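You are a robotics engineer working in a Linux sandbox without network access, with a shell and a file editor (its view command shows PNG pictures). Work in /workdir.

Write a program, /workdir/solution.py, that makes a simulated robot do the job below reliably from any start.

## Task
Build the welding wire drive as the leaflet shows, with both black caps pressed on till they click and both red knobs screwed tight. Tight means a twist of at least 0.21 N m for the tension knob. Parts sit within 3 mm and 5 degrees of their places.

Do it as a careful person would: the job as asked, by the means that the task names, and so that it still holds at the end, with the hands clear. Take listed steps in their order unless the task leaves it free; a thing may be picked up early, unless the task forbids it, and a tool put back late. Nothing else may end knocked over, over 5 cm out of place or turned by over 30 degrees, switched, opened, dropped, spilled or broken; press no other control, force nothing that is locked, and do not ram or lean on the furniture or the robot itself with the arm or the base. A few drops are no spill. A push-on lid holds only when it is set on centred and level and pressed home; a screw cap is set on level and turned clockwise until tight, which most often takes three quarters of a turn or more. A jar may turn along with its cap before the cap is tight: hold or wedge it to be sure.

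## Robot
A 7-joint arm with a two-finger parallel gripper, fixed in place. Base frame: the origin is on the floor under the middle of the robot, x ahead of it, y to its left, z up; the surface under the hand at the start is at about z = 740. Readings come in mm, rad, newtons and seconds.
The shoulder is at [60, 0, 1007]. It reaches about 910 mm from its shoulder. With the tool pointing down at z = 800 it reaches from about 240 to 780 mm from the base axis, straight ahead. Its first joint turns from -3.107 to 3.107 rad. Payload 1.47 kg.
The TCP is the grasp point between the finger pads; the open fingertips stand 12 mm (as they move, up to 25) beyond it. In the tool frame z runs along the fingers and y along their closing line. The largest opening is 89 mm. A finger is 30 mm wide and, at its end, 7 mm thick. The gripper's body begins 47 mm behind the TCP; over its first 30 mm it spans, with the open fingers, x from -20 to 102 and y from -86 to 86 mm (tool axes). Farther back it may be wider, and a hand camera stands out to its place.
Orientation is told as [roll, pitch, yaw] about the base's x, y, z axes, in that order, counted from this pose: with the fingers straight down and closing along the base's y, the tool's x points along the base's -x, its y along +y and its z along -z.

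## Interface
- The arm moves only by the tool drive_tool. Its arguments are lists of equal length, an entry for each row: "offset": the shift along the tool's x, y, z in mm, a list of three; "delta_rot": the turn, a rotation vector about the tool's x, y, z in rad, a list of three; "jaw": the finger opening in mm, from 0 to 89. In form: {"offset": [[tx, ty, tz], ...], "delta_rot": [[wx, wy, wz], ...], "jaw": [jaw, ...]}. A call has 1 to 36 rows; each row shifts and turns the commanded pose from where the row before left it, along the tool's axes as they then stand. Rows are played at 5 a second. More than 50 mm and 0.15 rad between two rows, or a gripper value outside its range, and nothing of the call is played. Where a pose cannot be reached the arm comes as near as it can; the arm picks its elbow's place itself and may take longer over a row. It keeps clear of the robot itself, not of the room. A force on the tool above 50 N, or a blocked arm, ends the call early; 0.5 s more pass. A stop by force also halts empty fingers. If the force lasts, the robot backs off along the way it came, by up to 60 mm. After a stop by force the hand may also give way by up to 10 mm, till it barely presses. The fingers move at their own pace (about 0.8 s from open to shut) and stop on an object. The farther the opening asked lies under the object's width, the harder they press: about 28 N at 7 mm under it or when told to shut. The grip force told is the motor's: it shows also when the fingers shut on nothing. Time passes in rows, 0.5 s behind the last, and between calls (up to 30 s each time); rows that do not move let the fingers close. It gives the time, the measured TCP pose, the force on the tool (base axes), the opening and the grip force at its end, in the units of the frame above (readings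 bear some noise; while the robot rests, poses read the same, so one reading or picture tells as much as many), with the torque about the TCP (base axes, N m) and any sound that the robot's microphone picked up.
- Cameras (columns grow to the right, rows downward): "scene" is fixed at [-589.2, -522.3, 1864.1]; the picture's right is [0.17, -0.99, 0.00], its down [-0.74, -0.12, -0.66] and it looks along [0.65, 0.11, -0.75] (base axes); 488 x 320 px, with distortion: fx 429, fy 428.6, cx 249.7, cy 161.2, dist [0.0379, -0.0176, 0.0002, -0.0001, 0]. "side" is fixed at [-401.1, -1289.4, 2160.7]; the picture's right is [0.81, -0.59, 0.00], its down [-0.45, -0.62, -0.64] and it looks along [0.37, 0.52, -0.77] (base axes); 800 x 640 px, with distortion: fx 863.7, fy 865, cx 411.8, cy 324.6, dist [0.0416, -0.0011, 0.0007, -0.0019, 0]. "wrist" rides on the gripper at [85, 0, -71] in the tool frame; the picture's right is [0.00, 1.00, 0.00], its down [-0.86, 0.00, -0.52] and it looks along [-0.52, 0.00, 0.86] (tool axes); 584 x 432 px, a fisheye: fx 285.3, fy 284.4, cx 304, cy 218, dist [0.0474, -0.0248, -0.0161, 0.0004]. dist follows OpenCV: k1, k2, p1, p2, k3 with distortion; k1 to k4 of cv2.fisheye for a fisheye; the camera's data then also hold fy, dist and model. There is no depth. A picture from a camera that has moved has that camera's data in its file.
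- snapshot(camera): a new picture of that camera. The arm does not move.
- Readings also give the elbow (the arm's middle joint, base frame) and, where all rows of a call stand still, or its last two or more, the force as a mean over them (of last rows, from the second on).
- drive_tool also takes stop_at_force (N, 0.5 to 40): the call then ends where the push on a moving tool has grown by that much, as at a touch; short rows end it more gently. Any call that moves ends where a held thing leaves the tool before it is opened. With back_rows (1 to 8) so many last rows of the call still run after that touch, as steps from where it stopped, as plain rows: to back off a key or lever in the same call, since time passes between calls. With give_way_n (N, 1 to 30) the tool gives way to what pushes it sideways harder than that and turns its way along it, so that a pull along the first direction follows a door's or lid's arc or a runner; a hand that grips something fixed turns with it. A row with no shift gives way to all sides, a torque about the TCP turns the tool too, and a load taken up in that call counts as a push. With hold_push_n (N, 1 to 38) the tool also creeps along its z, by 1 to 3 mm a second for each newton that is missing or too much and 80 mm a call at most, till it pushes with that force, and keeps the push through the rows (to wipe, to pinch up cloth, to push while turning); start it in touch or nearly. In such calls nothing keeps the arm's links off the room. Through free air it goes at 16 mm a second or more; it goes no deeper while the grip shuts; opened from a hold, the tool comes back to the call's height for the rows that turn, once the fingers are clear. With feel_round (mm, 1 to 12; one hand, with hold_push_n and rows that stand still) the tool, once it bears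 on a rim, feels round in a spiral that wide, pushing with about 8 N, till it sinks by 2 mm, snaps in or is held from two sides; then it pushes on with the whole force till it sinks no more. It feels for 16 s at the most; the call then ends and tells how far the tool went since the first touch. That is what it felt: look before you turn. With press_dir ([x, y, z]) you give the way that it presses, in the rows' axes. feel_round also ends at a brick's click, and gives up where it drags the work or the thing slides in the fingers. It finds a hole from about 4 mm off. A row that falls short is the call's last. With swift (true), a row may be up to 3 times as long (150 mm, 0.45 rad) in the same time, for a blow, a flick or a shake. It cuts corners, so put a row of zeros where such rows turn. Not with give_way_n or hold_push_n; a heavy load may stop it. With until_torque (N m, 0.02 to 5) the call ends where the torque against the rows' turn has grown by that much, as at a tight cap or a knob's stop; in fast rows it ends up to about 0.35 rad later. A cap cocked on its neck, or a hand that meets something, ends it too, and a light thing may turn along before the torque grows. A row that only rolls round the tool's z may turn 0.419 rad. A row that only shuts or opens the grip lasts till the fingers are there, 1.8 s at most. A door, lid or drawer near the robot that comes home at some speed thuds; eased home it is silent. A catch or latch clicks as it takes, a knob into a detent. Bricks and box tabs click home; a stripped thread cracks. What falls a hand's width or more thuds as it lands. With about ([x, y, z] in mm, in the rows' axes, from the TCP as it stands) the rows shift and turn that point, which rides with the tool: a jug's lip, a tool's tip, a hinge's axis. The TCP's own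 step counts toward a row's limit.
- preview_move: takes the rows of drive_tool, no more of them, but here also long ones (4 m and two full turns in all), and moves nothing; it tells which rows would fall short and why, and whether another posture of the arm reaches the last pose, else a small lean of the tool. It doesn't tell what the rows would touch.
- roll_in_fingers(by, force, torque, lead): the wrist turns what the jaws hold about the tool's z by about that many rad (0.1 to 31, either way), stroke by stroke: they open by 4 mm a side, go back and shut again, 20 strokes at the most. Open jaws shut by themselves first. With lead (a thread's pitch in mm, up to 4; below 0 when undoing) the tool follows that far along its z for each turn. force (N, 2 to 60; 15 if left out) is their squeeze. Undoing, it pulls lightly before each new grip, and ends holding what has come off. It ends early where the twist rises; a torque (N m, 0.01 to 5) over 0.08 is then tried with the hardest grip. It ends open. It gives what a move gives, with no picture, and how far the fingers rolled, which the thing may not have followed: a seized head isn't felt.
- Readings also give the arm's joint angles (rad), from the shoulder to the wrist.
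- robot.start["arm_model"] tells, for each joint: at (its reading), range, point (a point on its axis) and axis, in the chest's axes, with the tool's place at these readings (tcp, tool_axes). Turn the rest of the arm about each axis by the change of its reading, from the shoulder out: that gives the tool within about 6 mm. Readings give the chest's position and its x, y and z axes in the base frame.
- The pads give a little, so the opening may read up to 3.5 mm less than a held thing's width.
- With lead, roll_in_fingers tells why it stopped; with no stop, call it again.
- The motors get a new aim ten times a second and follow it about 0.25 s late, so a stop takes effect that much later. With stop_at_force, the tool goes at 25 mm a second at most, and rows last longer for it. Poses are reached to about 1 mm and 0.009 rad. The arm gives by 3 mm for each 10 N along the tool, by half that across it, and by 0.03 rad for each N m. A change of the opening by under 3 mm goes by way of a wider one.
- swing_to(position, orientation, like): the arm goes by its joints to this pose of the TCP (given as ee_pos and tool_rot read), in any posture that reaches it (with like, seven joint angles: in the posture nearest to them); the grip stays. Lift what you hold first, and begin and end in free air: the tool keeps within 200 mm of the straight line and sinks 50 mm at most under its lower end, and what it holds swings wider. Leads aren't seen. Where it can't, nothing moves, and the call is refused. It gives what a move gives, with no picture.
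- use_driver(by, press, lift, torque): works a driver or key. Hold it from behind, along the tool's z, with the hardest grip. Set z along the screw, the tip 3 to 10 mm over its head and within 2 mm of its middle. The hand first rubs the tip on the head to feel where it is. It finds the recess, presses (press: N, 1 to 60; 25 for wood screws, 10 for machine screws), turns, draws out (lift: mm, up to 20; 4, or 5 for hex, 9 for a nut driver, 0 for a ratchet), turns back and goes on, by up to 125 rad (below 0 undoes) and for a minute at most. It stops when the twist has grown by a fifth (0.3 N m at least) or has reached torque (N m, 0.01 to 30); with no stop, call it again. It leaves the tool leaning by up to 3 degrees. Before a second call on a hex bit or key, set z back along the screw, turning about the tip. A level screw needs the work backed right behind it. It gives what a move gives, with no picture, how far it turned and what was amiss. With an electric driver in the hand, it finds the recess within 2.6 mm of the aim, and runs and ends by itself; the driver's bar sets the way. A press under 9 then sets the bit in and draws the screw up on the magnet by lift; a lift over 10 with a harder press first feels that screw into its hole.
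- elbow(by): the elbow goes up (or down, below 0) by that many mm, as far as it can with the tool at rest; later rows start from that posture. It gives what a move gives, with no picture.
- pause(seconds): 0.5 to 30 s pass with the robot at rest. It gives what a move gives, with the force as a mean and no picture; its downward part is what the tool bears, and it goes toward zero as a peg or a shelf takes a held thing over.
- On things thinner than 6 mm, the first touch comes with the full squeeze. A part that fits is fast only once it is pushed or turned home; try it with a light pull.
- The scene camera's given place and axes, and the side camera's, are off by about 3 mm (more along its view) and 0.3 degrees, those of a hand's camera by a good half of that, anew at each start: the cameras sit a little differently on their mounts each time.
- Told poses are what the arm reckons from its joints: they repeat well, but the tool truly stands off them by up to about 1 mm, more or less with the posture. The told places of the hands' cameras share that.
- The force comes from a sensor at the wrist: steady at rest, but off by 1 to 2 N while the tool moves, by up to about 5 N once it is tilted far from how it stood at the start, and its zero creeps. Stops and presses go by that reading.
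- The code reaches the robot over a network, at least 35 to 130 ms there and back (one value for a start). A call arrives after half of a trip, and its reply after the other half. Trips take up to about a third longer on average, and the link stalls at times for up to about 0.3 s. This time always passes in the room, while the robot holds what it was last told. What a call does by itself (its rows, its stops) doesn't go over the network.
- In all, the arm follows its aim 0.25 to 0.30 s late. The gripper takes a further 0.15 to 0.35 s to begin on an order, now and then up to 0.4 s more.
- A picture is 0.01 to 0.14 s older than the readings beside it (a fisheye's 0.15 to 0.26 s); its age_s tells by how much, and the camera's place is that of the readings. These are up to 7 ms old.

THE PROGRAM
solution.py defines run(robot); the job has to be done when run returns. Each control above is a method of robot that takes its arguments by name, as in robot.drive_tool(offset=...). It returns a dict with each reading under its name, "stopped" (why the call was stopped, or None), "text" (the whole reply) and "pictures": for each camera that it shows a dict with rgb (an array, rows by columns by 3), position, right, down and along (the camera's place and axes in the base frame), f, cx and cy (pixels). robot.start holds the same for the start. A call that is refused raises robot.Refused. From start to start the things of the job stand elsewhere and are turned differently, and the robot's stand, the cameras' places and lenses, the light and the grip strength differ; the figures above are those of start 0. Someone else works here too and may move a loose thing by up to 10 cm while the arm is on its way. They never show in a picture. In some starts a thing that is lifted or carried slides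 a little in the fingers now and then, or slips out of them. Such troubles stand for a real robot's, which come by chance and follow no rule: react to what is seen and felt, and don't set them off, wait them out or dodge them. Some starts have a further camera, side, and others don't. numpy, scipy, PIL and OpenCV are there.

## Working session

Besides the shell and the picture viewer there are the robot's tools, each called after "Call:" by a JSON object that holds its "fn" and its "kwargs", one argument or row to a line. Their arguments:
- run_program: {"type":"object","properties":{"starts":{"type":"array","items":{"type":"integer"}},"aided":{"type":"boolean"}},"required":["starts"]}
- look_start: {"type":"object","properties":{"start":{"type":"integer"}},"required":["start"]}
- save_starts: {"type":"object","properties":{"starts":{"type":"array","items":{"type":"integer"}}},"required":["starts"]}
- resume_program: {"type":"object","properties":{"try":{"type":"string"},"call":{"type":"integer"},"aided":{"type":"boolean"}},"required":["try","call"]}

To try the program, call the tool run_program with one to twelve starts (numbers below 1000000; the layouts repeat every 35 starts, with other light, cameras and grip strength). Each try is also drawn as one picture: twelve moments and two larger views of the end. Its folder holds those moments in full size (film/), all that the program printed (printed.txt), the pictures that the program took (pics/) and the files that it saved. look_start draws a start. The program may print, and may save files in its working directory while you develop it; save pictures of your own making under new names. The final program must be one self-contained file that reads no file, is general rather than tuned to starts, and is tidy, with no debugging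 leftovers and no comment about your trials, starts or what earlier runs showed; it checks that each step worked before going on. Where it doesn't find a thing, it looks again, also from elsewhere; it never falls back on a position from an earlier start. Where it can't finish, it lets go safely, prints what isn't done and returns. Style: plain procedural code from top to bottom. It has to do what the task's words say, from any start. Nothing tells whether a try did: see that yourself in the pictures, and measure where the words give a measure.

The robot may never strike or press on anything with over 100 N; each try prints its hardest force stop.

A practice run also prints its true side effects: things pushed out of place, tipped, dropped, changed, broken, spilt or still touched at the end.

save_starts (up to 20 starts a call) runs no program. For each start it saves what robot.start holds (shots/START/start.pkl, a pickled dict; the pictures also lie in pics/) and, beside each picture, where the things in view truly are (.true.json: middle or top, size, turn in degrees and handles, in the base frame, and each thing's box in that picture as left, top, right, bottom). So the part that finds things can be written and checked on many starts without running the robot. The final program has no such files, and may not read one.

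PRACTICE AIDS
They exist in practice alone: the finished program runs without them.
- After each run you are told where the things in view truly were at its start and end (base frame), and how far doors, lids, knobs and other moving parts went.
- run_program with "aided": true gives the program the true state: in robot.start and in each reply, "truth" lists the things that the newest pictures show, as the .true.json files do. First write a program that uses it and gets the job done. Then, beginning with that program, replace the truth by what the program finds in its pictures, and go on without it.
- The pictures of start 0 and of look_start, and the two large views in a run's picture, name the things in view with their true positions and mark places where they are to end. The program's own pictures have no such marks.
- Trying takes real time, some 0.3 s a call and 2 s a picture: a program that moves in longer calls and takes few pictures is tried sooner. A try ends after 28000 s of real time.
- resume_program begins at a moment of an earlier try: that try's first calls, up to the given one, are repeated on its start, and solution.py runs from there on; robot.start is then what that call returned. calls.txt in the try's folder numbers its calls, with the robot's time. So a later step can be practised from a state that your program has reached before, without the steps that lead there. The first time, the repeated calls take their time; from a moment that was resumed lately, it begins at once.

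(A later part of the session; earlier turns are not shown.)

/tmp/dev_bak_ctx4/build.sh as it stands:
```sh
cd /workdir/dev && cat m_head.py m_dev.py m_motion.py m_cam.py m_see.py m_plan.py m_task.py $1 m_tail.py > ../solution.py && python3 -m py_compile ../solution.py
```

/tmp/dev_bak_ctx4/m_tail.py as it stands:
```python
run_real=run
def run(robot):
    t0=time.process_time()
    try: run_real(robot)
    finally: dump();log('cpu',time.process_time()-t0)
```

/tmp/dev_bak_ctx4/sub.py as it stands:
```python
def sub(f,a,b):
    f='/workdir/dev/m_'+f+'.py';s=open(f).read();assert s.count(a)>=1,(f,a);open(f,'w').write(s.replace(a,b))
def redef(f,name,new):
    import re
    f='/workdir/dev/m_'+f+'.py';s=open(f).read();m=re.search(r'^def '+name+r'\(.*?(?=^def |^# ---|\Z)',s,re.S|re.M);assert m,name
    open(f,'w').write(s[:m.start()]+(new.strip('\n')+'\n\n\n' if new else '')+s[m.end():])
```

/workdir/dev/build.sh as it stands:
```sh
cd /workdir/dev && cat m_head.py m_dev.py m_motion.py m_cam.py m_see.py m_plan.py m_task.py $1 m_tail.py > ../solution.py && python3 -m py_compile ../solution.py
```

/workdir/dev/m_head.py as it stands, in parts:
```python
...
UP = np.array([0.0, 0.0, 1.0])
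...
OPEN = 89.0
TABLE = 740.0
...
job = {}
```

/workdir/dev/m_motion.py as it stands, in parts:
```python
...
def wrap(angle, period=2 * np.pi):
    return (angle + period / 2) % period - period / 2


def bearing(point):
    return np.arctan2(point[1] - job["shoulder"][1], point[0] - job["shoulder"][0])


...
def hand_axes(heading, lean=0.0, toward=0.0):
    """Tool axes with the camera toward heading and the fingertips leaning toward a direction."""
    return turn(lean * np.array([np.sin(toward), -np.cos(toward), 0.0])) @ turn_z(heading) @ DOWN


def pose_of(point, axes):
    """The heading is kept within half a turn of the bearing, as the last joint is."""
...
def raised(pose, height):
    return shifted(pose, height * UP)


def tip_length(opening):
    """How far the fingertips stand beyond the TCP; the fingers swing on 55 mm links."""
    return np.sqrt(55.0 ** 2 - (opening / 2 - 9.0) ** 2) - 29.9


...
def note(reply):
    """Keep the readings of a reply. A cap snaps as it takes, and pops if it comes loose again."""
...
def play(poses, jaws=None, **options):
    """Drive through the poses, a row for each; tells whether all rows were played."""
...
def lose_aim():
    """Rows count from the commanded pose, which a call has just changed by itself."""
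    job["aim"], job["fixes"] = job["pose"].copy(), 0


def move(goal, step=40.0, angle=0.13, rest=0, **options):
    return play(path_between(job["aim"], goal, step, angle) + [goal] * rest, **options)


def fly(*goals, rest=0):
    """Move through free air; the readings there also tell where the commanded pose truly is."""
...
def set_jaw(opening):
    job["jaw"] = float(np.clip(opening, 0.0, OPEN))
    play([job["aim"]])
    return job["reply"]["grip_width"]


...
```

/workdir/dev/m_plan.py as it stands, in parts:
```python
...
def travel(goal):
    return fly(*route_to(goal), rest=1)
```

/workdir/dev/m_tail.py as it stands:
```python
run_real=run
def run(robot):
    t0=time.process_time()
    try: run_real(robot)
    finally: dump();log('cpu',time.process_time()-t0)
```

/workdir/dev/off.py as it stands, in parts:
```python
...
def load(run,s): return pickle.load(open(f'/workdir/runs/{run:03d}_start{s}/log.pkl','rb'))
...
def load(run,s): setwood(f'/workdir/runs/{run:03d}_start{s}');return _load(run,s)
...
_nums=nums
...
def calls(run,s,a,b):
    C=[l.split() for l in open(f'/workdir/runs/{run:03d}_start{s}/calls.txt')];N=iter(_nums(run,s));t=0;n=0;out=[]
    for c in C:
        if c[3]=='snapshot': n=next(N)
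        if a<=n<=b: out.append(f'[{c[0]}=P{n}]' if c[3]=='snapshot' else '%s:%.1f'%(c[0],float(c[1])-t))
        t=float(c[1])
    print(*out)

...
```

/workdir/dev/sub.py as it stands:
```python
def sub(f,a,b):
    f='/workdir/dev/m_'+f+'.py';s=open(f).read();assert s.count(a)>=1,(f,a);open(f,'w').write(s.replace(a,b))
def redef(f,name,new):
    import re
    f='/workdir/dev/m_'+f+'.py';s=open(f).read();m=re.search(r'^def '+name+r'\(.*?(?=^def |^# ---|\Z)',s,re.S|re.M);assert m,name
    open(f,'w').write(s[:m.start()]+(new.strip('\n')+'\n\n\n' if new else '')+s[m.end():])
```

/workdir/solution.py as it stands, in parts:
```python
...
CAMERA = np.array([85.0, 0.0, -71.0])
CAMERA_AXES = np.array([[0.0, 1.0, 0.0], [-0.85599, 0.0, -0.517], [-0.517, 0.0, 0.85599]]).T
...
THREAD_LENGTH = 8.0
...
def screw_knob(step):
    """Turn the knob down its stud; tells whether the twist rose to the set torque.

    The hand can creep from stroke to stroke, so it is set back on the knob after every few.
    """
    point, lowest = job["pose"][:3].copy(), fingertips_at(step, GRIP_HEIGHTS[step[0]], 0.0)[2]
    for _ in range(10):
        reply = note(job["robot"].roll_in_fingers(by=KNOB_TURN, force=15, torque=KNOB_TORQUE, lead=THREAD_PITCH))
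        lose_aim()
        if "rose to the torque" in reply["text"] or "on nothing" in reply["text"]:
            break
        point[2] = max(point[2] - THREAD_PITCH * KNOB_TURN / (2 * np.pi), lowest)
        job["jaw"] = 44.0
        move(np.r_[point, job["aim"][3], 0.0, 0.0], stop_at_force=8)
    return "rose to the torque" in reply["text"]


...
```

Call:
{"fn": "run_program", "kwargs": {
  "starts": [129,2022],
  "aided": true
}}

```text
start 129: the program ran to its end; ended at 1383 s after 517 calls; force stops 0; side effects: none; picture: runs/032_start129/film.png
truly, at the start (base frame, mm): wire drive base middle [304.0, -371.0, 783.0], turned -129.0 degrees; drive pinion middle [419.0, -156.0, 752.0], turned -138.0 degrees; wire guide middle [496.0, -28.0, 757.0], turned 91.0 degrees; roll gear middle [385.0, -88.0, 752.0], turned 57.0 degrees; feed roll middle [493.0, 83.0, 747.0], turned 148.0 degrees; pressure arm middle [77.0, -338.0, 752.0], turned -122.0 degrees; wire guide middle [516.0, -306.0, 747.0], turned 50.0 degrees; roll gear middle [272.0, -165.0, 752.0], turned -96.0 degrees; feed roll middle [606.0, -310.0, 747.0], turned 69.0 degrees; pressure arm middle [179.0, -252.0, 752.0], turned -98.0 degrees; roll cap middle [-90.0, -543.0, 748.0], turned -142.0 degrees; tension knob middle [151.0, -560.0, 752.0], turned -103.0 degrees; roll cap middle [109.0, -521.0, 748.0], turned -35.0 degrees; tension knob middle [84.0, -571.0, 752.0], turned 117.0 degrees
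truly, at the end (base frame, mm): wire drive base middle [304.0, -370.0, 783.0], turned -129.0 degrees; drive pinion middle [259.0, -317.0, 788.0], turned -172.0 degrees; wire guide middle [291.0, -344.0, 784.0], turned 51.0 degrees; roll gear middle [304.0, -296.0, 788.0], turned 23.0 degrees; feed roll middle [248.0, -366.0, 793.0], turned 118.0 degrees; pressure arm middle [279.0, -392.0, 800.0], turned -129.0 degrees; wire guide middle [355.0, -267.0, 784.0], turned 51.0 degrees; roll gear middle [248.0, -366.0, 788.0], turned -135.0 degrees; feed roll middle [304.0, -296.0, 793.0], turned 50.0 degrees; pressure arm middle [336.0, -323.0, 800.0], turned -129.0 degrees; roll cap middle [247.0, -366.0, 810.0], turned -100.0 degrees; tension knob middle [259.0, -417.0, 824.0], turned -112.0 degrees; roll cap middle [304.0, -297.0, 810.0], turned -4.0 degrees; tension knob middle [356.0, -298.0, 824.0], turned 134.0 degrees; leaflet middle [402.0, -625.0, 873.0], turned -133.0 degrees
The wire drive is built: caps clicked, knobs tight.

start 2022: the program ran to its end; ended at 1110 s after 384 calls; force stops 0; side effects: none; picture: runs/032_start2022/film.png
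truly, at the start (base frame, mm): wire drive base middle [392.0, 416.0, 783.0], turned -43.0 degrees; drive pinion middle [324.0, 668.0, 752.0], turned -18.0 degrees; wire guide middle [72.0, 509.0, 757.0], turned -178.0 degrees; roll gear middle [276.0, 298.0, 752.0], turned -108.0 degrees; feed roll middle [123.0, 444.0, 747.0], turned -166.0 degrees; pressure arm middle [518.0, 182.0, 752.0], turned -64.0 degrees; wire guide middle [228.0, 378.0, 757.0], turned 171.0 degrees; roll gear middle [106.0, 591.0, 752.0], turned -60.0 degrees; feed roll middle [-8.0, 627.0, 747.0], turned -140.0 degrees; pressure arm middle [704.0, 182.0, 752.0], turned -155.0 degrees; roll cap middle [335.0, 236.0, 748.0], turned -19.0 degrees; tension knob middle [596.0, 260.0, 752.0], turned -62.0 degrees; roll cap middle [413.0, 141.0, 748.0], turned -17.0 degrees; tension knob middle [633.0, 311.0, 752.0], turned 167.0 degrees; green plug middle [678.0, -76.0, 749.0], turned 45.0 degrees; red plug middle [729.0, -25.0, 749.0], turned 45.0 degrees
truly, at the end (base frame, mm): wire drive base middle [392.0, 416.0, 783.0], turned -43.0 degrees; drive pinion middle [337.0, 374.0, 788.0], turned -23.0 degrees; wire guide middle [292.0, 473.0, 784.0], turned 137.0 degrees; roll gear middle [385.0, 360.0, 788.0], turned -114.0 degrees; feed roll middle [319.0, 422.0, 793.0], turned 134.0 degrees; pressure arm middle [413.0, 390.0, 800.0], turned 137.0 degrees; wire guide middle [366.0, 406.0, 784.0], turned 137.0 degrees; roll gear middle [319.0, 421.0, 788.0], turned -57.0 degrees; feed roll middle [385.0, 360.0, 793.0], turned -173.0 degrees; pressure arm middle [346.0, 451.0, 800.0], turned -43.0 degrees; roll cap middle [319.0, 421.0, 810.0], turned -1.0 degrees; tension knob middle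 [436.0, 368.0, 824.0], turned -61.0 degrees; roll cap middle [385.0, 360.0, 810.0], turned 9.0 degrees; tension knob middle [323.0, 473.0, 824.0], turned 175.0 degrees; leaflet middle [639.0, 576.0, 873.0], turned -37.0 degrees
The wire drive is built: caps clicked, knobs tight.
```

```bash
cd /workdir && python3 dev/final.py; for s in 129 2022; do echo == $s; grep -E 'LETFALL|screw_knob.*rolled|STRAY|placed.*(knob|cap)' runs/032_start$s/log.txt | sed -E 's/^ *\. [0-9]+ [0-9.]+ screw[^ ]* \[[^,]*,[^,]*, ([0-9.]*)\].*rolled: ([0-9]*\.[0-9])[0-9]* strokes: [0-9]*( stopped: the [a-z]*)?.*/z\1:\2\3/; s/up \[.*//; s/ +/ /g' | tr '\n' ' '; echo; done
```

```text
lines 1480 unused ['run']
== 129
[242] LETFALL unpressed [243] placed [-0.28 -0.14 -0.69] 0.5 roll cap [ 302.2 -295.8 804.8]  [277] STRAY roll cap [ 302.6 -296.5 805.9]  [281] placed [-0.29 -0.16 -0.6 ] 0.76 roll cap [ 302.3 -295.9 805.1]  [321] placed [-0.12 -0.03 -0.8 ] 0.66 roll cap [ 245.1 -365.5 805.1]  z850.6:7.9 [387] LETFALL loose [390] placed [ 0.03 -0. 1.74] 0.15 tension knob [ 354.8 -296.8 822.1]  [420] STRAY tension knob [ 354.8 -297.9 826.9]  z847.6:7.9 z846.9:7.9 z844.1:7.9 z843.1:5.6 stopped: the twist [432] placed [-0.04 0.07 -0.81] 0.3 tension knob [ 354. -296.8 819.9]  z850.0:7.9 z849.8:7.9 z849.5:7.9 z847.6:7.9 z845.6:6.0 stopped: the twist [477] LETFALL tight True [480] placed [-0.09 -0.03 0.33] 0.71 tension knob [ 256.2 -416.7 821.2]  [509] STRAY tension knob [ 257.5 -416.6 820.7]  z843.0:0.0 stopped: the twist [515] placed [ 0.1 0.05 -0.52] 0.33 tension knob [ 256.8 -416.3 820.2]  
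== 2022
[148] LETFALL unpressed [149] placed [-0. 0.06 0.73] 0.26 roll cap [318.5 420.8 809.1]  [178] STRAY roll cap [318.3 420.5 809.3]  [185] placed [ 0.06 -0.09 -0.74] 0.77 roll cap [318.6 420.4 807.7]  [221] placed [-0.04 0.01 -0.69] 0.71 roll cap [384.7 359.7 807.6]  z852.0:7.9 [259] LETFALL loose [262] placed [-0.02 0.05 1.72] 0.09 tension knob [323. 473.3 825.1]  [292] STRAY tension knob [323.6 472. 829.8]  z850.5:7.9 z848.9:7.9 z847.7:7.9 z845.2:6.0 stopped: the twist [304] placed [ 0.02 0.02 -0.47] 0.41 tension knob [322.9 473.1 822.7]  z852.3:7.9 z851.6:7.9 z849.6:7.9 z847.4:7.9 z847.1:5.8 stopped: the twist [344] LETFALL tight True [347] placed [-0.1 0.05 -0.69] 0.49 tension knob [436.3 367.7 822.2]  [376] STRAY tension knob [436.2 367.8 823.6]  z847.2:2.1 stopped: the twist [382] placed [-0. -0.13 0.21] 0.97 tension knob [436.5 368.2 823.2]  
```

```bash
cd /workdir && python3 - <<'EOF'
exec(open('dev/sub.py').read())
sub('task','''    return "rose to the torque" in reply["text"]
''','''    return "rose to the torque" in reply["text"] and point[2] - lowest < 0.6 * THREAD_LENGTH
''')
sub('task','tells whether the twist rose to the set torque.','tells whether the twist rose to the set torque at the end of the thread.')
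EOF
python3 dev/final.py; cp solution.py dev/final_v6.py
cat > dev/why.py <<'EOF'
exec(open('/workdir/dev/off.py').read())
run=int(sys.argv[1])
for d in sorted(glob.glob(f'/workdir/runs/{run:03d}_start*')):
    s=int(d.split('start')[1]);C=[l.split() for l in open(d+'/calls.txt')];N=iter(_nums(run,s));P=[];t=0;since=[]
    for c in C:
        if c[3]=='snapshot':
            n=next(N);p=json.load(open(f'{d}/pics/{n:03d}_wrist.json'));hand=np.array([p['right'],p['down'],p['along']]).T@CAMERA_AXES.T
            P.append((n,np.array(p['position'])-hand@CAMERA,since));since=[]
        else: since.append(float(c[1])-t)
        t=float(c[1])
    print(s,len(C),*['P%d z%d +%d/%ds;'%(a[0],a[1][2],len(b[2]),sum(b[2])) for a,b in zip(P,P[1:]) if b[1][2]>1000>a[1][2]])
EOF
python3 dev/why.py 30
```

```text
lines 1480 unused ['run']
125 264 P198 z869 +6/12s;
126 334 P58 z826 +7/15s; P164 z854 +2/3s; P190 z809 +8/13s; P327 z876 +6/11s;
127 285 P240 z814 +3/7s;
128 335 P100 z818 +8/12s; P176 z807 +8/13s; P257 z821 +2/5s; P312 z875 +6/11s;
129 1123 P152 z805 +9/15s; P266 z812 +8/13s; P308 z873 +6/11s; P375 z900 +3/4s; P409 z885 +9/13s; P453 z884 +9/13s; P493 z885 +8/12s; P531 z885 +8/12s; P573 z885 +8/12s; P622 z884 +11/15s; P666 z884 +8/12s; P708 z885 +8/11s; P745 z884 +8/11s; P784 z884 +8/11s; P826 z886 +9/12s; P874 z886 +10/13s; P917 z883 +9/12s; P962 z884 +8/12s; P1002 z885 +8/12s; P1049 z884 +8/11s; P1091 z884 +8/11s; P1140 z884 +8/11s;
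130 444 P56 z826 +7/14s; P92 z807 +2/5s; P129 z813 +8/15s; P183 z808 +10/17s; P440 z876 +6/12s;
131 288 P179 z819 +9/18s; P245 z881 +12/38s;
132 252 P181 z810 +2/5s;
133 452 P40 z827 +8/12s; P83 z886 +13/50s; P219 z807 +8/12s; P332 z815 +3/6s; P372 z815 +8/14s; P434 z815 +8/14s;
134 288 P66 z816 +2/4s; P146 z806 +8/14s;
135 356 P133 z807 +9/15s; P195 z809 +7/11s; P237 z808 +9/15s; P292 z869 +6/12s;
144 417 P43 z826 +8/15s; P107 z885 +7/15s; P199 z807 +2/4s; P247 z868 +6/12s; P383 z815 +8/13s;
```

Call:
{"fn": "run_program", "kwargs": {
  "starts": [136,137,138,139,140,141,142,143,145,146,147,148]
}}

```text
start 136: the program ran to its end; ended at 789 s after 253 calls; force stops 0; side effects: none; picture: runs/033_start136/film.png
truly, at the start (base frame, mm): wire drive base middle [457.0, 475.0, 783.0], turned -46.0 degrees; drive pinion middle [244.0, 799.0, 752.0], turned -45.0 degrees; wire guide middle [212.0, 474.0, 757.0], turned -154.0 degrees; roll gear middle [254.0, 393.0, 752.0], turned 91.0 degrees; feed roll middle [6.0, 644.0, 747.0], turned -115.0 degrees; pressure arm middle [756.0, 305.0, 752.0], turned 74.0 degrees; wire guide middle [134.0, 488.0, 757.0], turned -53.0 degrees; roll gear middle [162.0, 689.0, 752.0], turned 43.0 degrees; feed roll middle [99.0, 622.0, 747.0], turned 16.0 degrees; pressure arm middle [742.0, 171.0, 752.0], turned -59.0 degrees; roll cap middle [544.0, 294.0, 748.0], turned -107.0 degrees; tension knob middle [563.0, 159.0, 752.0], turned -175.0 degrees; roll cap middle [443.0, 264.0, 748.0], turned 122.0 degrees; tension knob middle [512.0, 198.0, 752.0], turned 125.0 degrees; green plug middle [713.0, -40.0, 749.0], turned 45.0 degrees; red plug middle [764.0, 11.0, 749.0], turned 45.0 degrees
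truly, at the end (base frame, mm): wire drive base middle [457.0, 475.0, 783.0], turned -46.0 degrees; drive pinion middle [399.0, 436.0, 788.0], turned -70.0 degrees; wire guide middle [360.0, 538.0, 784.0], turned 134.0 degrees; roll gear middle [383.0, 484.0, 788.0], turned 114.0 degrees; feed roll middle [383.0, 483.0, 793.0], turned 176.0 degrees; pressure arm middle [413.0, 512.0, 800.0], turned 134.0 degrees; wire guide middle [429.0, 466.0, 784.0], turned -46.0 degrees; roll gear middle [446.0, 420.0, 788.0], turned 54.0 degrees; feed roll middle [446.0, 420.0, 793.0], turned -11.0 degrees; pressure arm middle [476.0, 448.0, 800.0], turned 134.0 degrees; roll cap middle [446.0, 419.0, 811.0], turned -151.0 degrees; tension knob middle [390.0, 535.0, 824.0], turned -159.0 degrees; roll cap middle [383.0, 484.0, 810.0], turned 144.0 degrees; tension knob middle [498.0, 425.0, 824.0], turned 123.0 degrees; leaflet middle [591.0, 650.0, 873.0], turned -46.0 degrees
The wire drive is built: caps clicked, knobs tight.

start 137: the program ran to its end; ended at 1157 s after 389 calls; force stops 0; side effects: none; picture: runs/033_start137/film.png
truly, at the start (base frame, mm): wire drive base middle [377.0, 386.0, 783.0], turned 145.0 degrees; drive pinion middle [130.0, 375.0, 752.0], turned 147.0 degrees; wire guide middle [-8.0, 506.0, 757.0], turned -144.0 degrees; roll gear middle [323.0, 740.0, 752.0], turned 103.0 degrees; feed roll middle [208.0, 257.0, 747.0], turned -27.0 degrees; pressure arm middle [497.0, 155.0, 752.0], turned -20.0 degrees; wire guide middle [111.0, 450.0, 757.0], turned 80.0 degrees; roll gear middle [37.0, 712.0, 752.0], turned 138.0 degrees; feed roll middle [151.0, 523.0, 747.0], turned 82.0 degrees; pressure arm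 middle [699.0, 277.0, 752.0], turned -166.0 degrees; roll cap middle [618.0, 318.0, 748.0], turned 35.0 degrees; tension knob middle [618.0, 228.0, 752.0], turned 25.0 degrees; roll cap middle [393.0, 133.0, 748.0], turned 168.0 degrees; tension knob middle [322.0, 187.0, 752.0], turned 17.0 degrees; green plug middle [643.0, -111.0, 749.0], turned 45.0 degrees; red plug middle [694.0, -60.0, 749.0], turned 45.0 degrees
truly, at the end (base frame, mm): wire drive base middle [377.0, 385.0, 783.0], turned 145.0 degrees; drive pinion middle [427.0, 434.0, 788.0], turned 116.0 degrees; wire guide middle [403.0, 400.0, 784.0], turned 145.0 degrees; roll gear middle [378.0, 442.0, 788.0], turned 84.0 degrees; feed roll middle [451.0, 391.0, 793.0], turned -56.0 degrees; pressure arm middle [354.0, 408.0, 800.0], turned -35.0 degrees; wire guide middle [484.0, 341.0, 784.0], turned -35.0 degrees; roll gear middle [451.0, 390.0, 788.0], turned 94.0 degrees; feed roll middle [378.0, 443.0, 793.0], turned 71.0 degrees; pressure arm middle [427.0, 357.0, 800.0], turned 145.0 degrees; roll cap middle [377.0, 442.0, 810.0], turned -165.0 degrees; tension knob middle [453.0, 338.0, 824.0], turned 35.0 degrees; roll cap middle [451.0, 390.0, 810.0], turned -169.0 degrees; tension knob middle [328.0, 427.0, 824.0], turned 49.0 degrees; leaflet middle [558.0, 571.0, 873.0], turned -46.0 degrees
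The wire drive is built: caps clicked, knobs tight.

start 138: the program ran to its end; ended at 897 s after 293 calls; force stops 0; side effects: none; picture: runs/033_start138/film.png
truly, at the start (base frame, mm): wire drive base middle [650.0, 65.0, 783.0], turned -94.0 degrees; drive pinion middle [494.0, 367.0, 752.0], turned -56.0 degrees; wire guide middle [432.0, 424.0, 757.0], turned 33.0 degrees; roll gear middle [474.0, 143.0, 752.0], turned -144.0 degrees; feed roll middle [402.0, 242.0, 747.0], turned -59.0 degrees; pressure arm middle [578.0, -253.0, 752.0], turned 64.0 degrees; wire guide middle [482.0, 281.0, 757.0], turned -20.0 degrees; roll gear middle [770.0, 508.0, 752.0], turned 153.0 degrees; feed roll middle [554.0, 256.0, 747.0], turned 25.0 degrees; pressure arm middle [459.0, -41.0, 752.0], turned 48.0 degrees; roll cap middle [592.0, -134.0, 748.0], turned -90.0 degrees; tension knob middle [743.0, -251.0, 752.0], turned 146.0 degrees; roll cap middle [447.0, -293.0, 748.0], turned -66.0 degrees; tension knob middle [466.0, -182.0, 752.0], turned -114.0 degrees
truly, at the end (base frame, mm): wire drive base middle [649.0, 65.0, 783.0], turned -93.0 degrees; drive pinion middle [582.0, 82.0, 788.0], turned -87.0 degrees; wire guide middle [630.0, 179.0, 784.0], turned -93.0 degrees; roll gear middle [606.0, 125.0, 788.0], turned -122.0 degrees; feed roll middle [602.0, 36.0, 793.0], turned -58.0 degrees; pressure arm middle [642.0, 33.0, 800.0], turned -93.0 degrees; wire guide middle [624.0, 79.0, 784.0], turned -93.0 degrees; roll gear middle [601.0, 36.0, 788.0], turned 120.0 degrees; feed roll middle [606.0, 125.0, 793.0], turned -63.0 degrees; pressure arm middle [648.0, 123.0, 800.0], turned 87.0 degrees; roll cap middle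 [601.0, 36.0, 810.0], turned -26.0 degrees; tension knob middle [649.0, 155.0, 824.0], turned 151.0 degrees; roll cap middle [606.0, 126.0, 810.0], turned -16.0 degrees; tension knob middle [640.0, 1.0, 824.0], turned -116.0 degrees
The wire drive is built: caps clicked, knobs tight.

start 139: the program ran to its end; ended at 820 s after 276 calls; force stops 0; side effects: none; picture: runs/033_start139/film.png
truly, at the start (base frame, mm): wire drive base middle [368.0, -354.0, 783.0], turned -137.0 degrees; drive pinion middle [279.0, -216.0, 752.0], turned -162.0 degrees; wire guide middle [580.0, -299.0, 757.0], turned -38.0 degrees; roll gear middle [604.0, -37.0, 752.0], turned -119.0 degrees; feed roll middle [685.0, -207.0, 747.0], turned -179.0 degrees; pressure arm middle [215.0, -267.0, 752.0], turned -66.0 degrees; wire guide middle [347.0, -158.0, 757.0], turned -94.0 degrees; roll gear middle [509.0, -104.0, 752.0], turned -101.0 degrees; feed roll middle [398.0, -43.0, 747.0], turned -108.0 degrees; pressure arm middle [216.0, -536.0, 752.0], turned 160.0 degrees; roll cap middle [128.0, -629.0, 748.0], turned 158.0 degrees; tension knob middle [153.0, -402.0, 752.0], turned 51.0 degrees; roll cap middle [56.0, -482.0, 748.0], turned 24.0 degrees; tension knob middle [196.0, -715.0, 752.0], turned 129.0 degrees; leaflet middle [675.0, -462.0, 873.0], turned -144.0 degrees
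truly, at the end (base frame, mm): wire drive base middle [368.0, -354.0, 783.0], turned -137.0 degrees; drive pinion middle [330.0, -295.0, 788.0], turned -165.0 degrees; wire guide middle [432.0, -258.0, 784.0], turned -137.0 degrees; roll gear middle [378.0, -281.0, 788.0], turned -155.0 degrees; feed roll middle [378.0, -281.0, 793.0], turned 124.0 degrees; pressure arm middle [340.0, -372.0, 800.0], turned -137.0 degrees; wire guide middle [359.0, -326.0, 784.0], turned -137.0 degrees; roll gear middle [312.0, -342.0, 788.0], turned -141.0 degrees; feed roll middle [312.0, -342.0, 793.0], turned -128.0 degrees; pressure arm middle [406.0, -311.0, 800.0], turned -137.0 degrees; roll cap middle [312.0, -342.0, 810.0], turned -171.0 degrees; tension knob middle [429.0, -288.0, 824.0], turned 65.0 degrees; roll cap middle [378.0, -280.0, 810.0], turned 73.0 degrees; tension knob middle [317.0, -394.0, 824.0], turned 135.0 degrees; leaflet middle [675.0, -462.0, 873.0], turned -144.0 degrees
The wire drive is built: caps clicked, knobs tight.

start 140: the program ran to its end; ended at 1087 s after 381 calls; force stops 0; side effects: none; picture: runs/033_start140/film.png
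truly, at the start (base frame, mm): wire drive base middle [305.0, -475.0, 783.0], turned 43.0 degrees; drive pinion middle [412.0, -235.0, 752.0], turned 31.0 degrees; wire guide middle [493.0, -396.0, 757.0], turned -10.0 degrees; roll gear middle [295.0, -260.0, 752.0], turned -72.0 degrees; feed roll middle [415.0, -108.0, 747.0], turned 59.0 degrees; pressure arm middle [210.0, -310.0, 752.0], turned 136.0 degrees; wire guide middle [580.0, -194.0, 757.0], turned 29.0 degrees; roll gear middle [327.0, -168.0, 752.0], turned 47.0 degrees; feed roll middle [570.0, -333.0, 747.0], turned -129.0 degrees; pressure arm middle [25.0, -667.0, 752.0], turned 55.0 degrees; roll cap middle [152.0, -604.0, 748.0], turned -85.0 degrees; tension knob middle [58.0, -739.0, 752.0], turned 74.0 degrees; roll cap middle [81.0, -471.0, 748.0], turned -106.0 degrees; tension knob middle [34.0, -539.0, 752.0], turned 44.0 degrees
truly, at the end (base frame, mm): wire drive base middle [305.0, -475.0, 783.0], turned 43.0 degrees; drive pinion middle [342.0, -533.0, 788.0], turned 8.0 degrees; wire guide middle [314.0, -503.0, 784.0], turned 43.0 degrees; roll gear middle [361.0, -486.0, 788.0], turned -103.0 degrees; feed roll middle [294.0, -547.0, 793.0], turned 10.0 degrees; pressure arm middle [267.0, -518.0, 800.0], turned 43.0 degrees; wire guide middle [241.0, -570.0, 784.0], turned 43.0 degrees; roll gear middle [295.0, -548.0, 788.0], turned 10.0 degrees; feed roll middle [360.0, -486.0, 793.0], turned -125.0 degrees; pressure arm middle [332.0, -456.0, 800.0], turned 43.0 degrees; roll cap middle [361.0, -487.0, 811.0], turned -62.0 degrees; tension knob middle [243.0, -540.0, 824.0], turned 99.0 degrees; roll cap middle [295.0, -548.0, 810.0], turned -83.0 degrees; tension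 knob middle [356.0, -435.0, 824.0], turned 56.0 degrees; leaflet middle [477.0, -682.0, 873.0], turned -143.0 degrees
The wire drive is built: caps clicked, knobs tight.

start 141: the program ran to its end; ended at 779 s after 241 calls; force stops 0; side effects: none; picture: runs/033_start141/film.png
truly, at the start (base frame, mm): wire drive base middle [429.0, 482.0, 783.0], turned -44.0 degrees; drive pinion middle [365.0, 704.0, 752.0], turned 39.0 degrees; wire guide middle [222.0, 453.0, 757.0], turned -82.0 degrees; roll gear middle [339.0, 353.0, 752.0], turned -49.0 degrees; feed roll middle [133.0, 603.0, 747.0], turned 153.0 degrees; pressure arm middle [684.0, 269.0, 752.0], turned 62.0 degrees; wire guide middle [440.0, 270.0, 757.0], turned -23.0 degrees; roll gear middle [121.0, 706.0, 752.0], turned -160.0 degrees; feed roll middle [45.0, 639.0, 747.0], turned -46.0 degrees; pressure arm middle [500.0, 133.0, 752.0], turned -12.0 degrees; roll cap middle [383.0, 229.0, 748.0], turned 89.0 degrees; tension knob middle [596.0, 365.0, 752.0], turned 135.0 degrees; roll cap middle [668.0, 112.0, 748.0], turned -64.0 degrees; tension knob middle [634.0, 324.0, 752.0], turned 124.0 degrees; green plug middle [713.0, -40.0, 749.0], turned 45.0 degrees; black plug middle [737.0, -115.0, 749.0], turned 45.0 degrees
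truly, at the end (base frame, mm): wire drive base middle [429.0, 482.0, 783.0], turned -44.0 degrees; drive pinion middle [372.0, 441.0, 788.0], turned 27.0 degrees; wire guide middle [330.0, 541.0, 784.0], turned -44.0 degrees; roll gear middle [356.0, 488.0, 788.0], turned -11.0 degrees; feed roll middle [355.0, 489.0, 793.0], turned 103.0 degrees; pressure arm middle [449.0, 454.0, 800.0], turned 136.0 degrees; wire guide middle [402.0, 471.0, 784.0], turned -44.0 degrees; roll gear middle [420.0, 426.0, 788.0], turned 169.0 degrees; feed roll middle [420.0, 426.0, 793.0], turned -71.0 degrees; pressure arm middle [384.0, 517.0, 800.0], turned 136.0 degrees; roll cap middle [355.0, 488.0, 810.0], turned 112.0 degrees; tension knob middle [361.0, 540.0, 824.0], turned -178.0 degrees; roll cap middle [420.0, 426.0, 810.0], turned -25.0 degrees; tension knob middle [472.0, 433.0, 824.0], turned 118.0 degrees; leaflet middle [643.0, 604.0, 873.0], turned -42.0 degrees
The wire drive is built: caps clicked, knobs tight.

start 142: the program ran to its end; ended at 783 s after 236 calls; force stops 0; side effects: none; picture: runs/033_start142/film.png
truly, at the start (base frame, mm): wire drive base middle [450.0, -451.0, 783.0], turned -131.0 degrees; drive pinion middle [598.0, -126.0, 752.0], turned 172.0 degrees; wire guide middle [497.0, -240.0, 757.0], turned -48.0 degrees; roll gear middle [735.0, -99.0, 752.0], turned 171.0 degrees; feed roll middle [418.0, -226.0, 747.0], turned 88.0 degrees; pressure arm middle [289.0, -373.0, 752.0], turned -110.0 degrees; wire guide middle [549.0, -181.0, 757.0], turned -92.0 degrees; roll gear middle [644.0, 2.0, 752.0], turned 76.0 degrees; feed roll middle [653.0, -399.0, 747.0], turned -133.0 degrees; pressure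 arm middle [164.0, -696.0, 752.0], turned 96.0 degrees; roll cap middle [170.0, -586.0, 748.0], turned 102.0 degrees; tension knob middle [81.0, -645.0, 752.0], turned 51.0 degrees; roll cap middle [263.0, -659.0, 748.0], turned -4.0 degrees; tension knob middle [101.0, -570.0, 752.0], turned 154.0 degrees
truly, at the end (base frame, mm): wire drive base middle [449.0, -451.0, 783.0], turned -131.0 degrees; drive pinion middle [406.0, -396.0, 788.0], turned 136.0 degrees; wire guide middle [438.0, -424.0, 784.0], turned -131.0 degrees; roll gear middle [393.0, -445.0, 788.0], turned 100.0 degrees; feed roll middle [454.0, -377.0, 793.0], turned 62.0 degrees; pressure arm middle [424.0, -472.0, 800.0], turned -131.0 degrees; wire guide middle [504.0, -349.0, 784.0], turned -131.0 degrees; roll gear middle [453.0, -377.0, 788.0], turned 32.0 degrees; feed roll middle [394.0, -445.0, 793.0], turned -161.0 degrees; pressure arm middle [483.0, -405.0, 800.0], turned 49.0 degrees; roll cap middle [453.0, -377.0, 810.0], turned 148.0 degrees; tension knob middle [505.0, -380.0, 824.0], turned 70.0 degrees; roll cap middle [393.0, -445.0, 810.0], turned 16.0 degrees; tension knob middle [403.0, -496.0, 824.0], turned 158.0 degrees
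The wire drive is built: caps clicked, knobs tight.

start 143: the program ran to its end; ended at 912 s after 288 calls; force stops 0; side effects: none; picture: runs/033_start143/film.png
truly, at the start (base frame, mm): wire drive base middle [564.0, 256.0, 783.0], turned 136.0 degrees; drive pinion middle [196.0, 483.0, 752.0], turned -164.0 degrees; wire guide middle [293.0, 312.0, 757.0], turned -125.0 degrees; roll gear middle [250.0, 386.0, 752.0], turned -145.0 degrees; feed roll middle [412.0, 174.0, 747.0], turned 60.0 degrees; pressure arm middle [597.0, 7.0, 752.0], turned -45.0 degrees; wire guide middle [577.0, 567.0, 757.0], turned 60.0 degrees; roll gear middle [318.0, 535.0, 752.0], turned -50.0 degrees; feed roll middle [416.0, 544.0, 747.0], turned 72.0 degrees; pressure arm middle [763.0, 81.0, 752.0], turned -151.0 degrees; roll cap middle [780.0, -35.0, 748.0], turned 180.0 degrees; tension knob middle [659.0, 99.0, 752.0], turned -8.0 degrees; roll cap middle [738.0, -83.0, 748.0], turned 116.0 degrees; tension knob middle [682.0, -36.0, 752.0], turned -177.0 degrees
truly, at the end (base frame, mm): wire drive base middle [564.0, 256.0, 783.0], turned 135.0 degrees; drive pinion middle [621.0, 295.0, 788.0], turned 150.0 degrees; wire guide middle [591.0, 265.0, 784.0], turned -45.0 degrees; roll gear middle [638.0, 248.0, 788.0], turned 162.0 degrees; feed roll middle [637.0, 248.0, 793.0], turned 58.0 degrees; pressure arm middle [610.0, 219.0, 800.0], turned -44.0 degrees; wire guide middle [663.0, 195.0, 784.0], turned 135.0 degrees; roll gear middle [573.0, 312.0, 788.0], turned -107.0 degrees; feed roll middle [573.0, 312.0, 793.0], turned 74.0 degrees; pressure arm middle [545.0, 283.0, 800.0], turned 136.0 degrees; roll cap middle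 [638.0, 248.0, 810.0], turned -154.0 degrees; tension knob middle [632.0, 197.0, 824.0], turned -7.0 degrees; roll cap middle [573.0, 312.0, 811.0], turned 154.0 degrees; tension knob middle [522.0, 305.0, 824.0], turned -167.0 degrees; leaflet middle [781.0, 413.0, 873.0], turned -54.0 degrees
The wire drive is built: caps clicked, knobs tight.

start 145: the program ran to its end; ended at 1073 s after 354 calls; force stops 0; side effects: none; picture: runs/033_start145/film.png
truly, at the start (base frame, mm): wire drive base middle [469.0, 244.0, 783.0], turned -33.0 degrees; drive pinion middle [396.0, 460.0, 752.0], turned 120.0 degrees; wire guide middle [84.0, 581.0, 757.0], turned -161.0 degrees; roll gear middle [252.0, 438.0, 752.0], turned -63.0 degrees; feed roll middle [191.0, 719.0, 747.0], turned -105.0 degrees; pressure arm middle [587.0, 44.0, 752.0], turned -131.0 degrees; wire guide middle [121.0, 510.0, 757.0], turned 60.0 degrees; roll gear middle [162.0, 392.0, 752.0], turned -106.0 degrees; feed roll middle [272.0, 686.0, 747.0], turned 114.0 degrees; pressure arm middle [676.0, -53.0, 752.0], turned 100.0 degrees; roll cap middle [700.0, 158.0, 748.0], turned 91.0 degrees; tension knob middle [810.0, 290.0, 752.0], turned 64.0 degrees; roll cap middle [608.0, 382.0, 748.0], turned 140.0 degrees; tension knob middle [636.0, 116.0, 752.0], turned 134.0 degrees; green plug middle [749.0, -146.0, 749.0], turned 45.0 degrees
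truly, at the end (base frame, mm): wire drive base middle [469.0, 244.0, 783.0], turned -33.0 degrees; drive pinion middle [422.0, 193.0, 788.0], turned 100.0 degrees; wire guide middle [445.0, 229.0, 784.0], turned 147.0 degrees; roll gear middle [471.0, 187.0, 788.0], turned -120.0 degrees; feed roll middle [471.0, 187.0, 793.0], turned 164.0 degrees; pressure arm middle [493.0, 222.0, 800.0], turned 147.0 degrees; wire guide middle [360.0, 283.0, 784.0], turned -33.0 degrees; roll gear middle [396.0, 236.0, 788.0], turned -161.0 degrees; feed roll middle [396.0, 236.0, 793.0], turned 85.0 degrees; pressure arm middle [418.0, 271.0, 800.0], turned 148.0 degrees; roll cap middle [396.0, 236.0, 810.0], turned 113.0 degrees; tension knob middle [391.0, 288.0, 824.0], turned 75.0 degrees; roll cap middle [471.0, 187.0, 810.0], turned 144.0 degrees; tension knob middle [521.0, 205.0, 824.0], turned 125.0 degrees
The wire drive is built: caps clicked, knobs tight.

start 146: the program ran to its end; ended at 936 s after 303 calls; force stops 0; side effects: none; picture: runs/033_start146/film.png
truly, at the start (base frame, mm): wire drive base middle [586.0, -115.0, 783.0], turned -78.0 degrees; drive pinion middle [409.0, 233.0, 752.0], turned -133.0 degrees; wire guide middle [561.0, 233.0, 757.0], turned 18.0 degrees; roll gear middle [496.0, 137.0, 752.0], turned -58.0 degrees; feed roll middle [509.0, 320.0, 747.0], turned -150.0 degrees; pressure arm middle [520.0, -469.0, 752.0], turned 96.0 degrees; wire guide middle [690.0, 184.0, 757.0], turned -67.0 degrees; roll gear middle [744.0, 97.0, 752.0], turned 110.0 degrees; feed roll middle [416.0, 101.0, 747.0], turned -7.0 degrees; pressure arm middle [626.0, -336.0, 752.0], turned -64.0 degrees; roll cap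 middle [635.0, -437.0, 748.0], turned 86.0 degrees; tension knob middle [394.0, -153.0, 752.0], turned -36.0 degrees; roll cap middle [385.0, -448.0, 748.0], turned 141.0 degrees; tension knob middle [462.0, -317.0, 752.0], turned 47.0 degrees
truly, at the end (base frame, mm): wire drive base middle [586.0, -115.0, 783.0], turned -78.0 degrees; drive pinion middle [517.0, -117.0, 788.0], turned 179.0 degrees; wire guide middle [537.0, -11.0, 784.0], turned -78.0 degrees; roll gear middle [547.0, -156.0, 788.0], turned -108.0 degrees; feed roll middle [547.0, -156.0, 793.0], turned 108.0 degrees; pressure arm middle [569.0, -60.0, 800.0], turned 102.0 degrees; wire guide middle [558.0, -108.0, 784.0], turned -79.0 degrees; roll gear middle [528.0, -69.0, 788.0], turned 80.0 degrees; feed roll middle [529.0, -69.0, 793.0], turned -30.0 degrees; pressure arm middle [588.0, -148.0, 800.0], turned -78.0 degrees; roll cap middle [547.0, -157.0, 810.0], turned 107.0 degrees; tension knob middle [594.0, -179.0, 824.0], turned -59.0 degrees; roll cap middle [528.0, -69.0, 810.0], turned -175.0 degrees; tension knob middle [562.0, -29.0, 824.0], turned 79.0 degrees; leaflet middle [852.0, -192.0, 873.0], turned -84.0 degrees
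The wire drive is built: caps clicked, knobs tight.

start 147: the program ran to its end; ended at 833 s after 268 calls; force stops 0; side effects: none; picture: runs/033_start147/film.png
truly, at the start (base frame, mm): wire drive base middle [581.0, -78.0, 783.0], turned -88.0 degrees; drive pinion middle [652.0, 123.0, 752.0], turned -6.0 degrees; wire guide middle [421.0, -28.0, 757.0], turned 175.0 degrees; roll gear middle [393.0, 150.0, 752.0], turned -6.0 degrees; feed roll middle [466.0, 377.0, 747.0], turned -36.0 degrees; pressure arm middle [528.0, -481.0, 752.0], turned 127.0 degrees; wire guide middle [462.0, 272.0, 757.0], turned -20.0 degrees; roll gear middle [661.0, 366.0, 752.0], turned -76.0 degrees; feed roll middle [501.0, 135.0, 747.0], turned 14.0 degrees; pressure arm middle [443.0, -333.0, 752.0], turned 173.0 degrees; roll cap middle [399.0, -100.0, 748.0], turned -146.0 degrees; tension knob middle [415.0, -202.0, 752.0], turned -50.0 degrees; roll cap middle [739.0, -343.0, 748.0], turned -85.0 degrees; tension knob middle [528.0, -330.0, 752.0], turned 105.0 degrees
truly, at the end (base frame, mm): wire drive base middle [581.0, -78.0, 783.0], turned -88.0 degrees; drive pinion middle [512.0, -67.0, 788.0], turned -25.0 degrees; wire guide middle [551.0, 34.0, 784.0], turned 92.0 degrees; roll gear middle [532.0, -22.0, 788.0], turned -33.0 degrees; feed roll middle [533.0, -22.0, 793.0], turned -93.0 degrees; pressure arm middle [574.0, -21.0, 800.0], turned 92.0 degrees; wire guide middle [555.0, -66.0, 784.0], turned -88.0 degrees; roll gear middle [535.0, -112.0, 788.0], turned -150.0 degrees; feed roll middle [535.0, -111.0, 793.0], turned 14.0 degrees; pressure arm middle [576.0, -111.0, 800.0], turned 92.0 degrees; roll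 cap middle [532.0, -22.0, 810.0], turned -132.0 degrees; tension knob middle [572.0, 11.0, 824.0], turned -44.0 degrees; roll cap middle [535.0, -112.0, 810.0], turned -71.0 degrees; tension knob middle [577.0, -142.0, 824.0], turned 102.0 degrees; leaflet middle [853.0, -81.0, 873.0], turned -103.0 degrees
The wire drive is built: caps clicked, knobs tight.

start 148: the program ran to its end; ended at 936 s after 318 calls; force stops 0; side effects: none; picture: runs/033_start148/film.png
truly, at the start (base frame, mm): wire drive base middle [446.0, 349.0, 783.0], turned 54.0 degrees; drive pinion middle [237.0, 441.0, 752.0], turned -18.0 degrees; wire guide middle [233.0, 540.0, 757.0], turned 6.0 degrees; roll gear middle [160.0, 475.0, 752.0], turned 124.0 degrees; feed roll middle [394.0, 639.0, 747.0], turned 165.0 degrees; pressure arm middle [670.0, 316.0, 752.0], turned 5.0 degrees; wire guide middle [292.0, 492.0, 757.0], turned 91.0 degrees; roll gear middle [131.0, 659.0, 752.0], turned -85.0 degrees; feed roll middle [111.0, 540.0, 747.0], turned 49.0 degrees; pressure arm middle [721.0, -16.0, 752.0], turned 84.0 degrees; roll cap middle [630.0, 19.0, 748.0], turned 98.0 degrees; tension knob middle [673.0, 146.0, 752.0], turned 114.0 degrees; roll cap middle [764.0, 100.0, 748.0], turned 14.0 degrees; tension knob middle [568.0, 158.0, 752.0], turned 5.0 degrees
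truly, at the end (base frame, mm): wire drive base middle [446.0, 349.0, 783.0], turned 54.0 degrees; drive pinion middle [494.0, 298.0, 788.0], turned -52.0 degrees; wire guide middle [401.0, 243.0, 784.0], turned -126.0 degrees; roll gear middle [449.0, 275.0, 788.0], turned 80.0 degrees; feed roll middle [449.0, 275.0, 793.0], turned 139.0 degrees; pressure arm middle [470.0, 372.0, 800.0], turned 54.0 degrees; wire guide middle [460.0, 324.0, 784.0], turned 54.0 degrees; roll gear middle [503.0, 347.0, 788.0], turned -105.0 degrees; feed roll middle [503.0, 347.0, 793.0], turned -6.0 degrees; pressure arm middle [417.0, 299.0, 800.0], turned 54.0 degrees; roll cap middle [449.0, 275.0, 811.0], turned 132.0 degrees; tension knob middle [398.0, 273.0, 824.0], turned 116.0 degrees; roll cap middle [503.0, 347.0, 810.0], turned 44.0 degrees; tension knob middle [489.0, 398.0, 824.0], turned -24.0 degrees
The wire drive is built: caps clicked, knobs tight.
```

```bash
cd /workdir && cmp solution.py dev/final_v6.py; python3 dev/why.py 33; cat dev/x_check2.py
```

```text
136 253
137 389 P67 z886 +12/39s; P150 z820 +10/17s; P279 z881 +15/45s; P354 z875 +6/13s;
138 293 P155 z807 +7/10s;
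139 276 P245 z817 +3/6s;
140 381 P51 z826 +8/14s; P100 z818 +8/13s; P142 z818 +8/13s; P284 z821 +8/15s; P323 z880 +6/14s;
141 241
142 236
143 288 P55 z792 +7/15s;
145 354 P116 z808 +10/16s; P170 z809 +9/17s; P288 z881 +6/14s;
146 303 P207 z882 +6/14s; P238 z821 +8/16s;
147 268 P121 z806 +2/4s;
148 318 P203 z881 +6/12s; P286 z815 +2/3s; P306 z815 +8/15s;

def run(robot):
    job.update(robot=robot, shoulder=np.array(robot.start["chest position"]) + [60.0, 0.0, 0.0], table=TABLE, jaw=OPEN,
               mount=np.zeros(7), wood=[0.19, -0.29, 4.9], base=None)
    note(robot.start); lose_aim()
    T = robot.snapshot(camera="wrist")["truth"]
    c = [np.array(t["centre"], float) for t in T if t["name"] == "tension knob"][1]
    def yaw():
        T = robot.snapshot(camera="wrist")["truth"]
        t = min((t for t in T if t["name"] == "tension knob"), key=lambda t: np.linalg.norm(t["centre"] - c))
        return t["yaw"], [t["yaw"] for t in T if "base" in t["name"]]
    job["jaw"] = 44
    p = pose_of(c + UP * (tip_length(29) - 2), hand_axes(bearing(c)))
    travel(raised(p, 40)); fly(raised(p, 30)); move(p, rest=1, stop_at_force=6)
    print("left at", yaw())
    def roll(by, torque, force=15):
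        r = note(robot.roll_in_fingers(by=by, force=force, torque=torque, lead=1.25 * np.sign(by))); lose_aim()
        print("roll", by, torque, yaw(), r["text"].partition("fingers rolled")[2].replace("\n", " ")[:70])
    def twist(by, n):
        set_jaw(0); out = []; t0 = job["reply"]["ft_torque"][2]
        for i in range(n):
            play([job["aim"] + [0, 0, 0, -by, 0, 0]])
            out.append((job["reply"]["ft_torque"][2], yaw()[0]))
        print("twist", by, out); set_jaw(44)
    roll(1.0, 0.22)
    twist(-0.12, 10)
    twist(0.12, 14)
    twist(-0.3, 5)
    for t in (0.08, 0.15, 0.21, 0.3, 0.36):
        roll(3.0, t)
    look()
```

View /workdir/runs/033_start140/film.png

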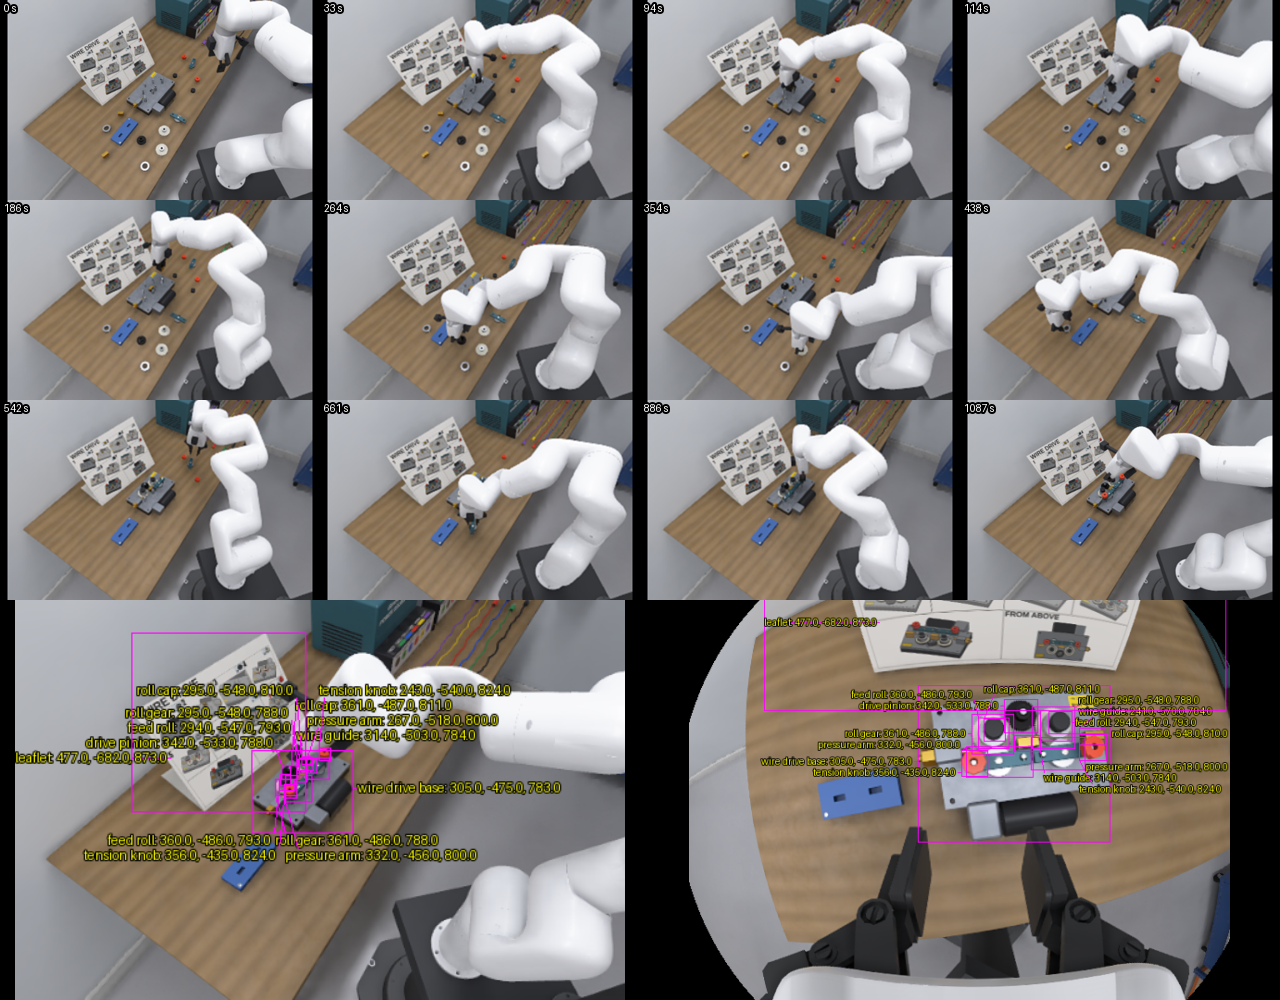

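```bash
cd /workdir && cat > dev/x_check3.py <<'EOF'

def run(robot):
    job.update(robot=robot, shoulder=np.array(robot.start["chest position"]) + [60.0, 0.0, 0.0], table=TABLE, jaw=OPEN,
               mount=np.zeros(7), base=None)
    note(robot.start); lose_aim()
    T = robot.snapshot(camera="wrist")["truth"]
    for c in [np.array(t["centre"], float) for t in T if t["name"] == "tension knob"]:
        def yaw():
            T = robot.snapshot(camera="wrist")["truth"]
            return min((t for t in T if t["name"] == "tension knob"), key=lambda t: np.linalg.norm(t["centre"] - c))["yaw"]
        job["jaw"] = 44
        p = pose_of(c + UP * (tip_length(29) - 2), hand_axes(bearing(c)))
        travel(raised(p, 40)); fly(raised(p, 30)); move(p, rest=1, stop_at_force=6)
        y0, t0 = yaw(), job["reply"]["ft_torque"][2]
        set_jaw(0); move(job["aim"] + [0, 0, 0, 1.0, 0, 0]); out = []
        for i in range(11):
            play([job["aim"] + [0, 0, 0, -0.11, 0, 0]])
            t = job["reply"]["ft_torque"][2] - t0
            out.append("%d:%.2f" % (wrap(yaw() - y0, 360), t))
        print("degrees short of where it was left : N m", *out); set_jaw(44); fly(raised(job["aim"], 40))
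EOF
sh dev/build.sh x_check3.py
```

```text
(no output)
```

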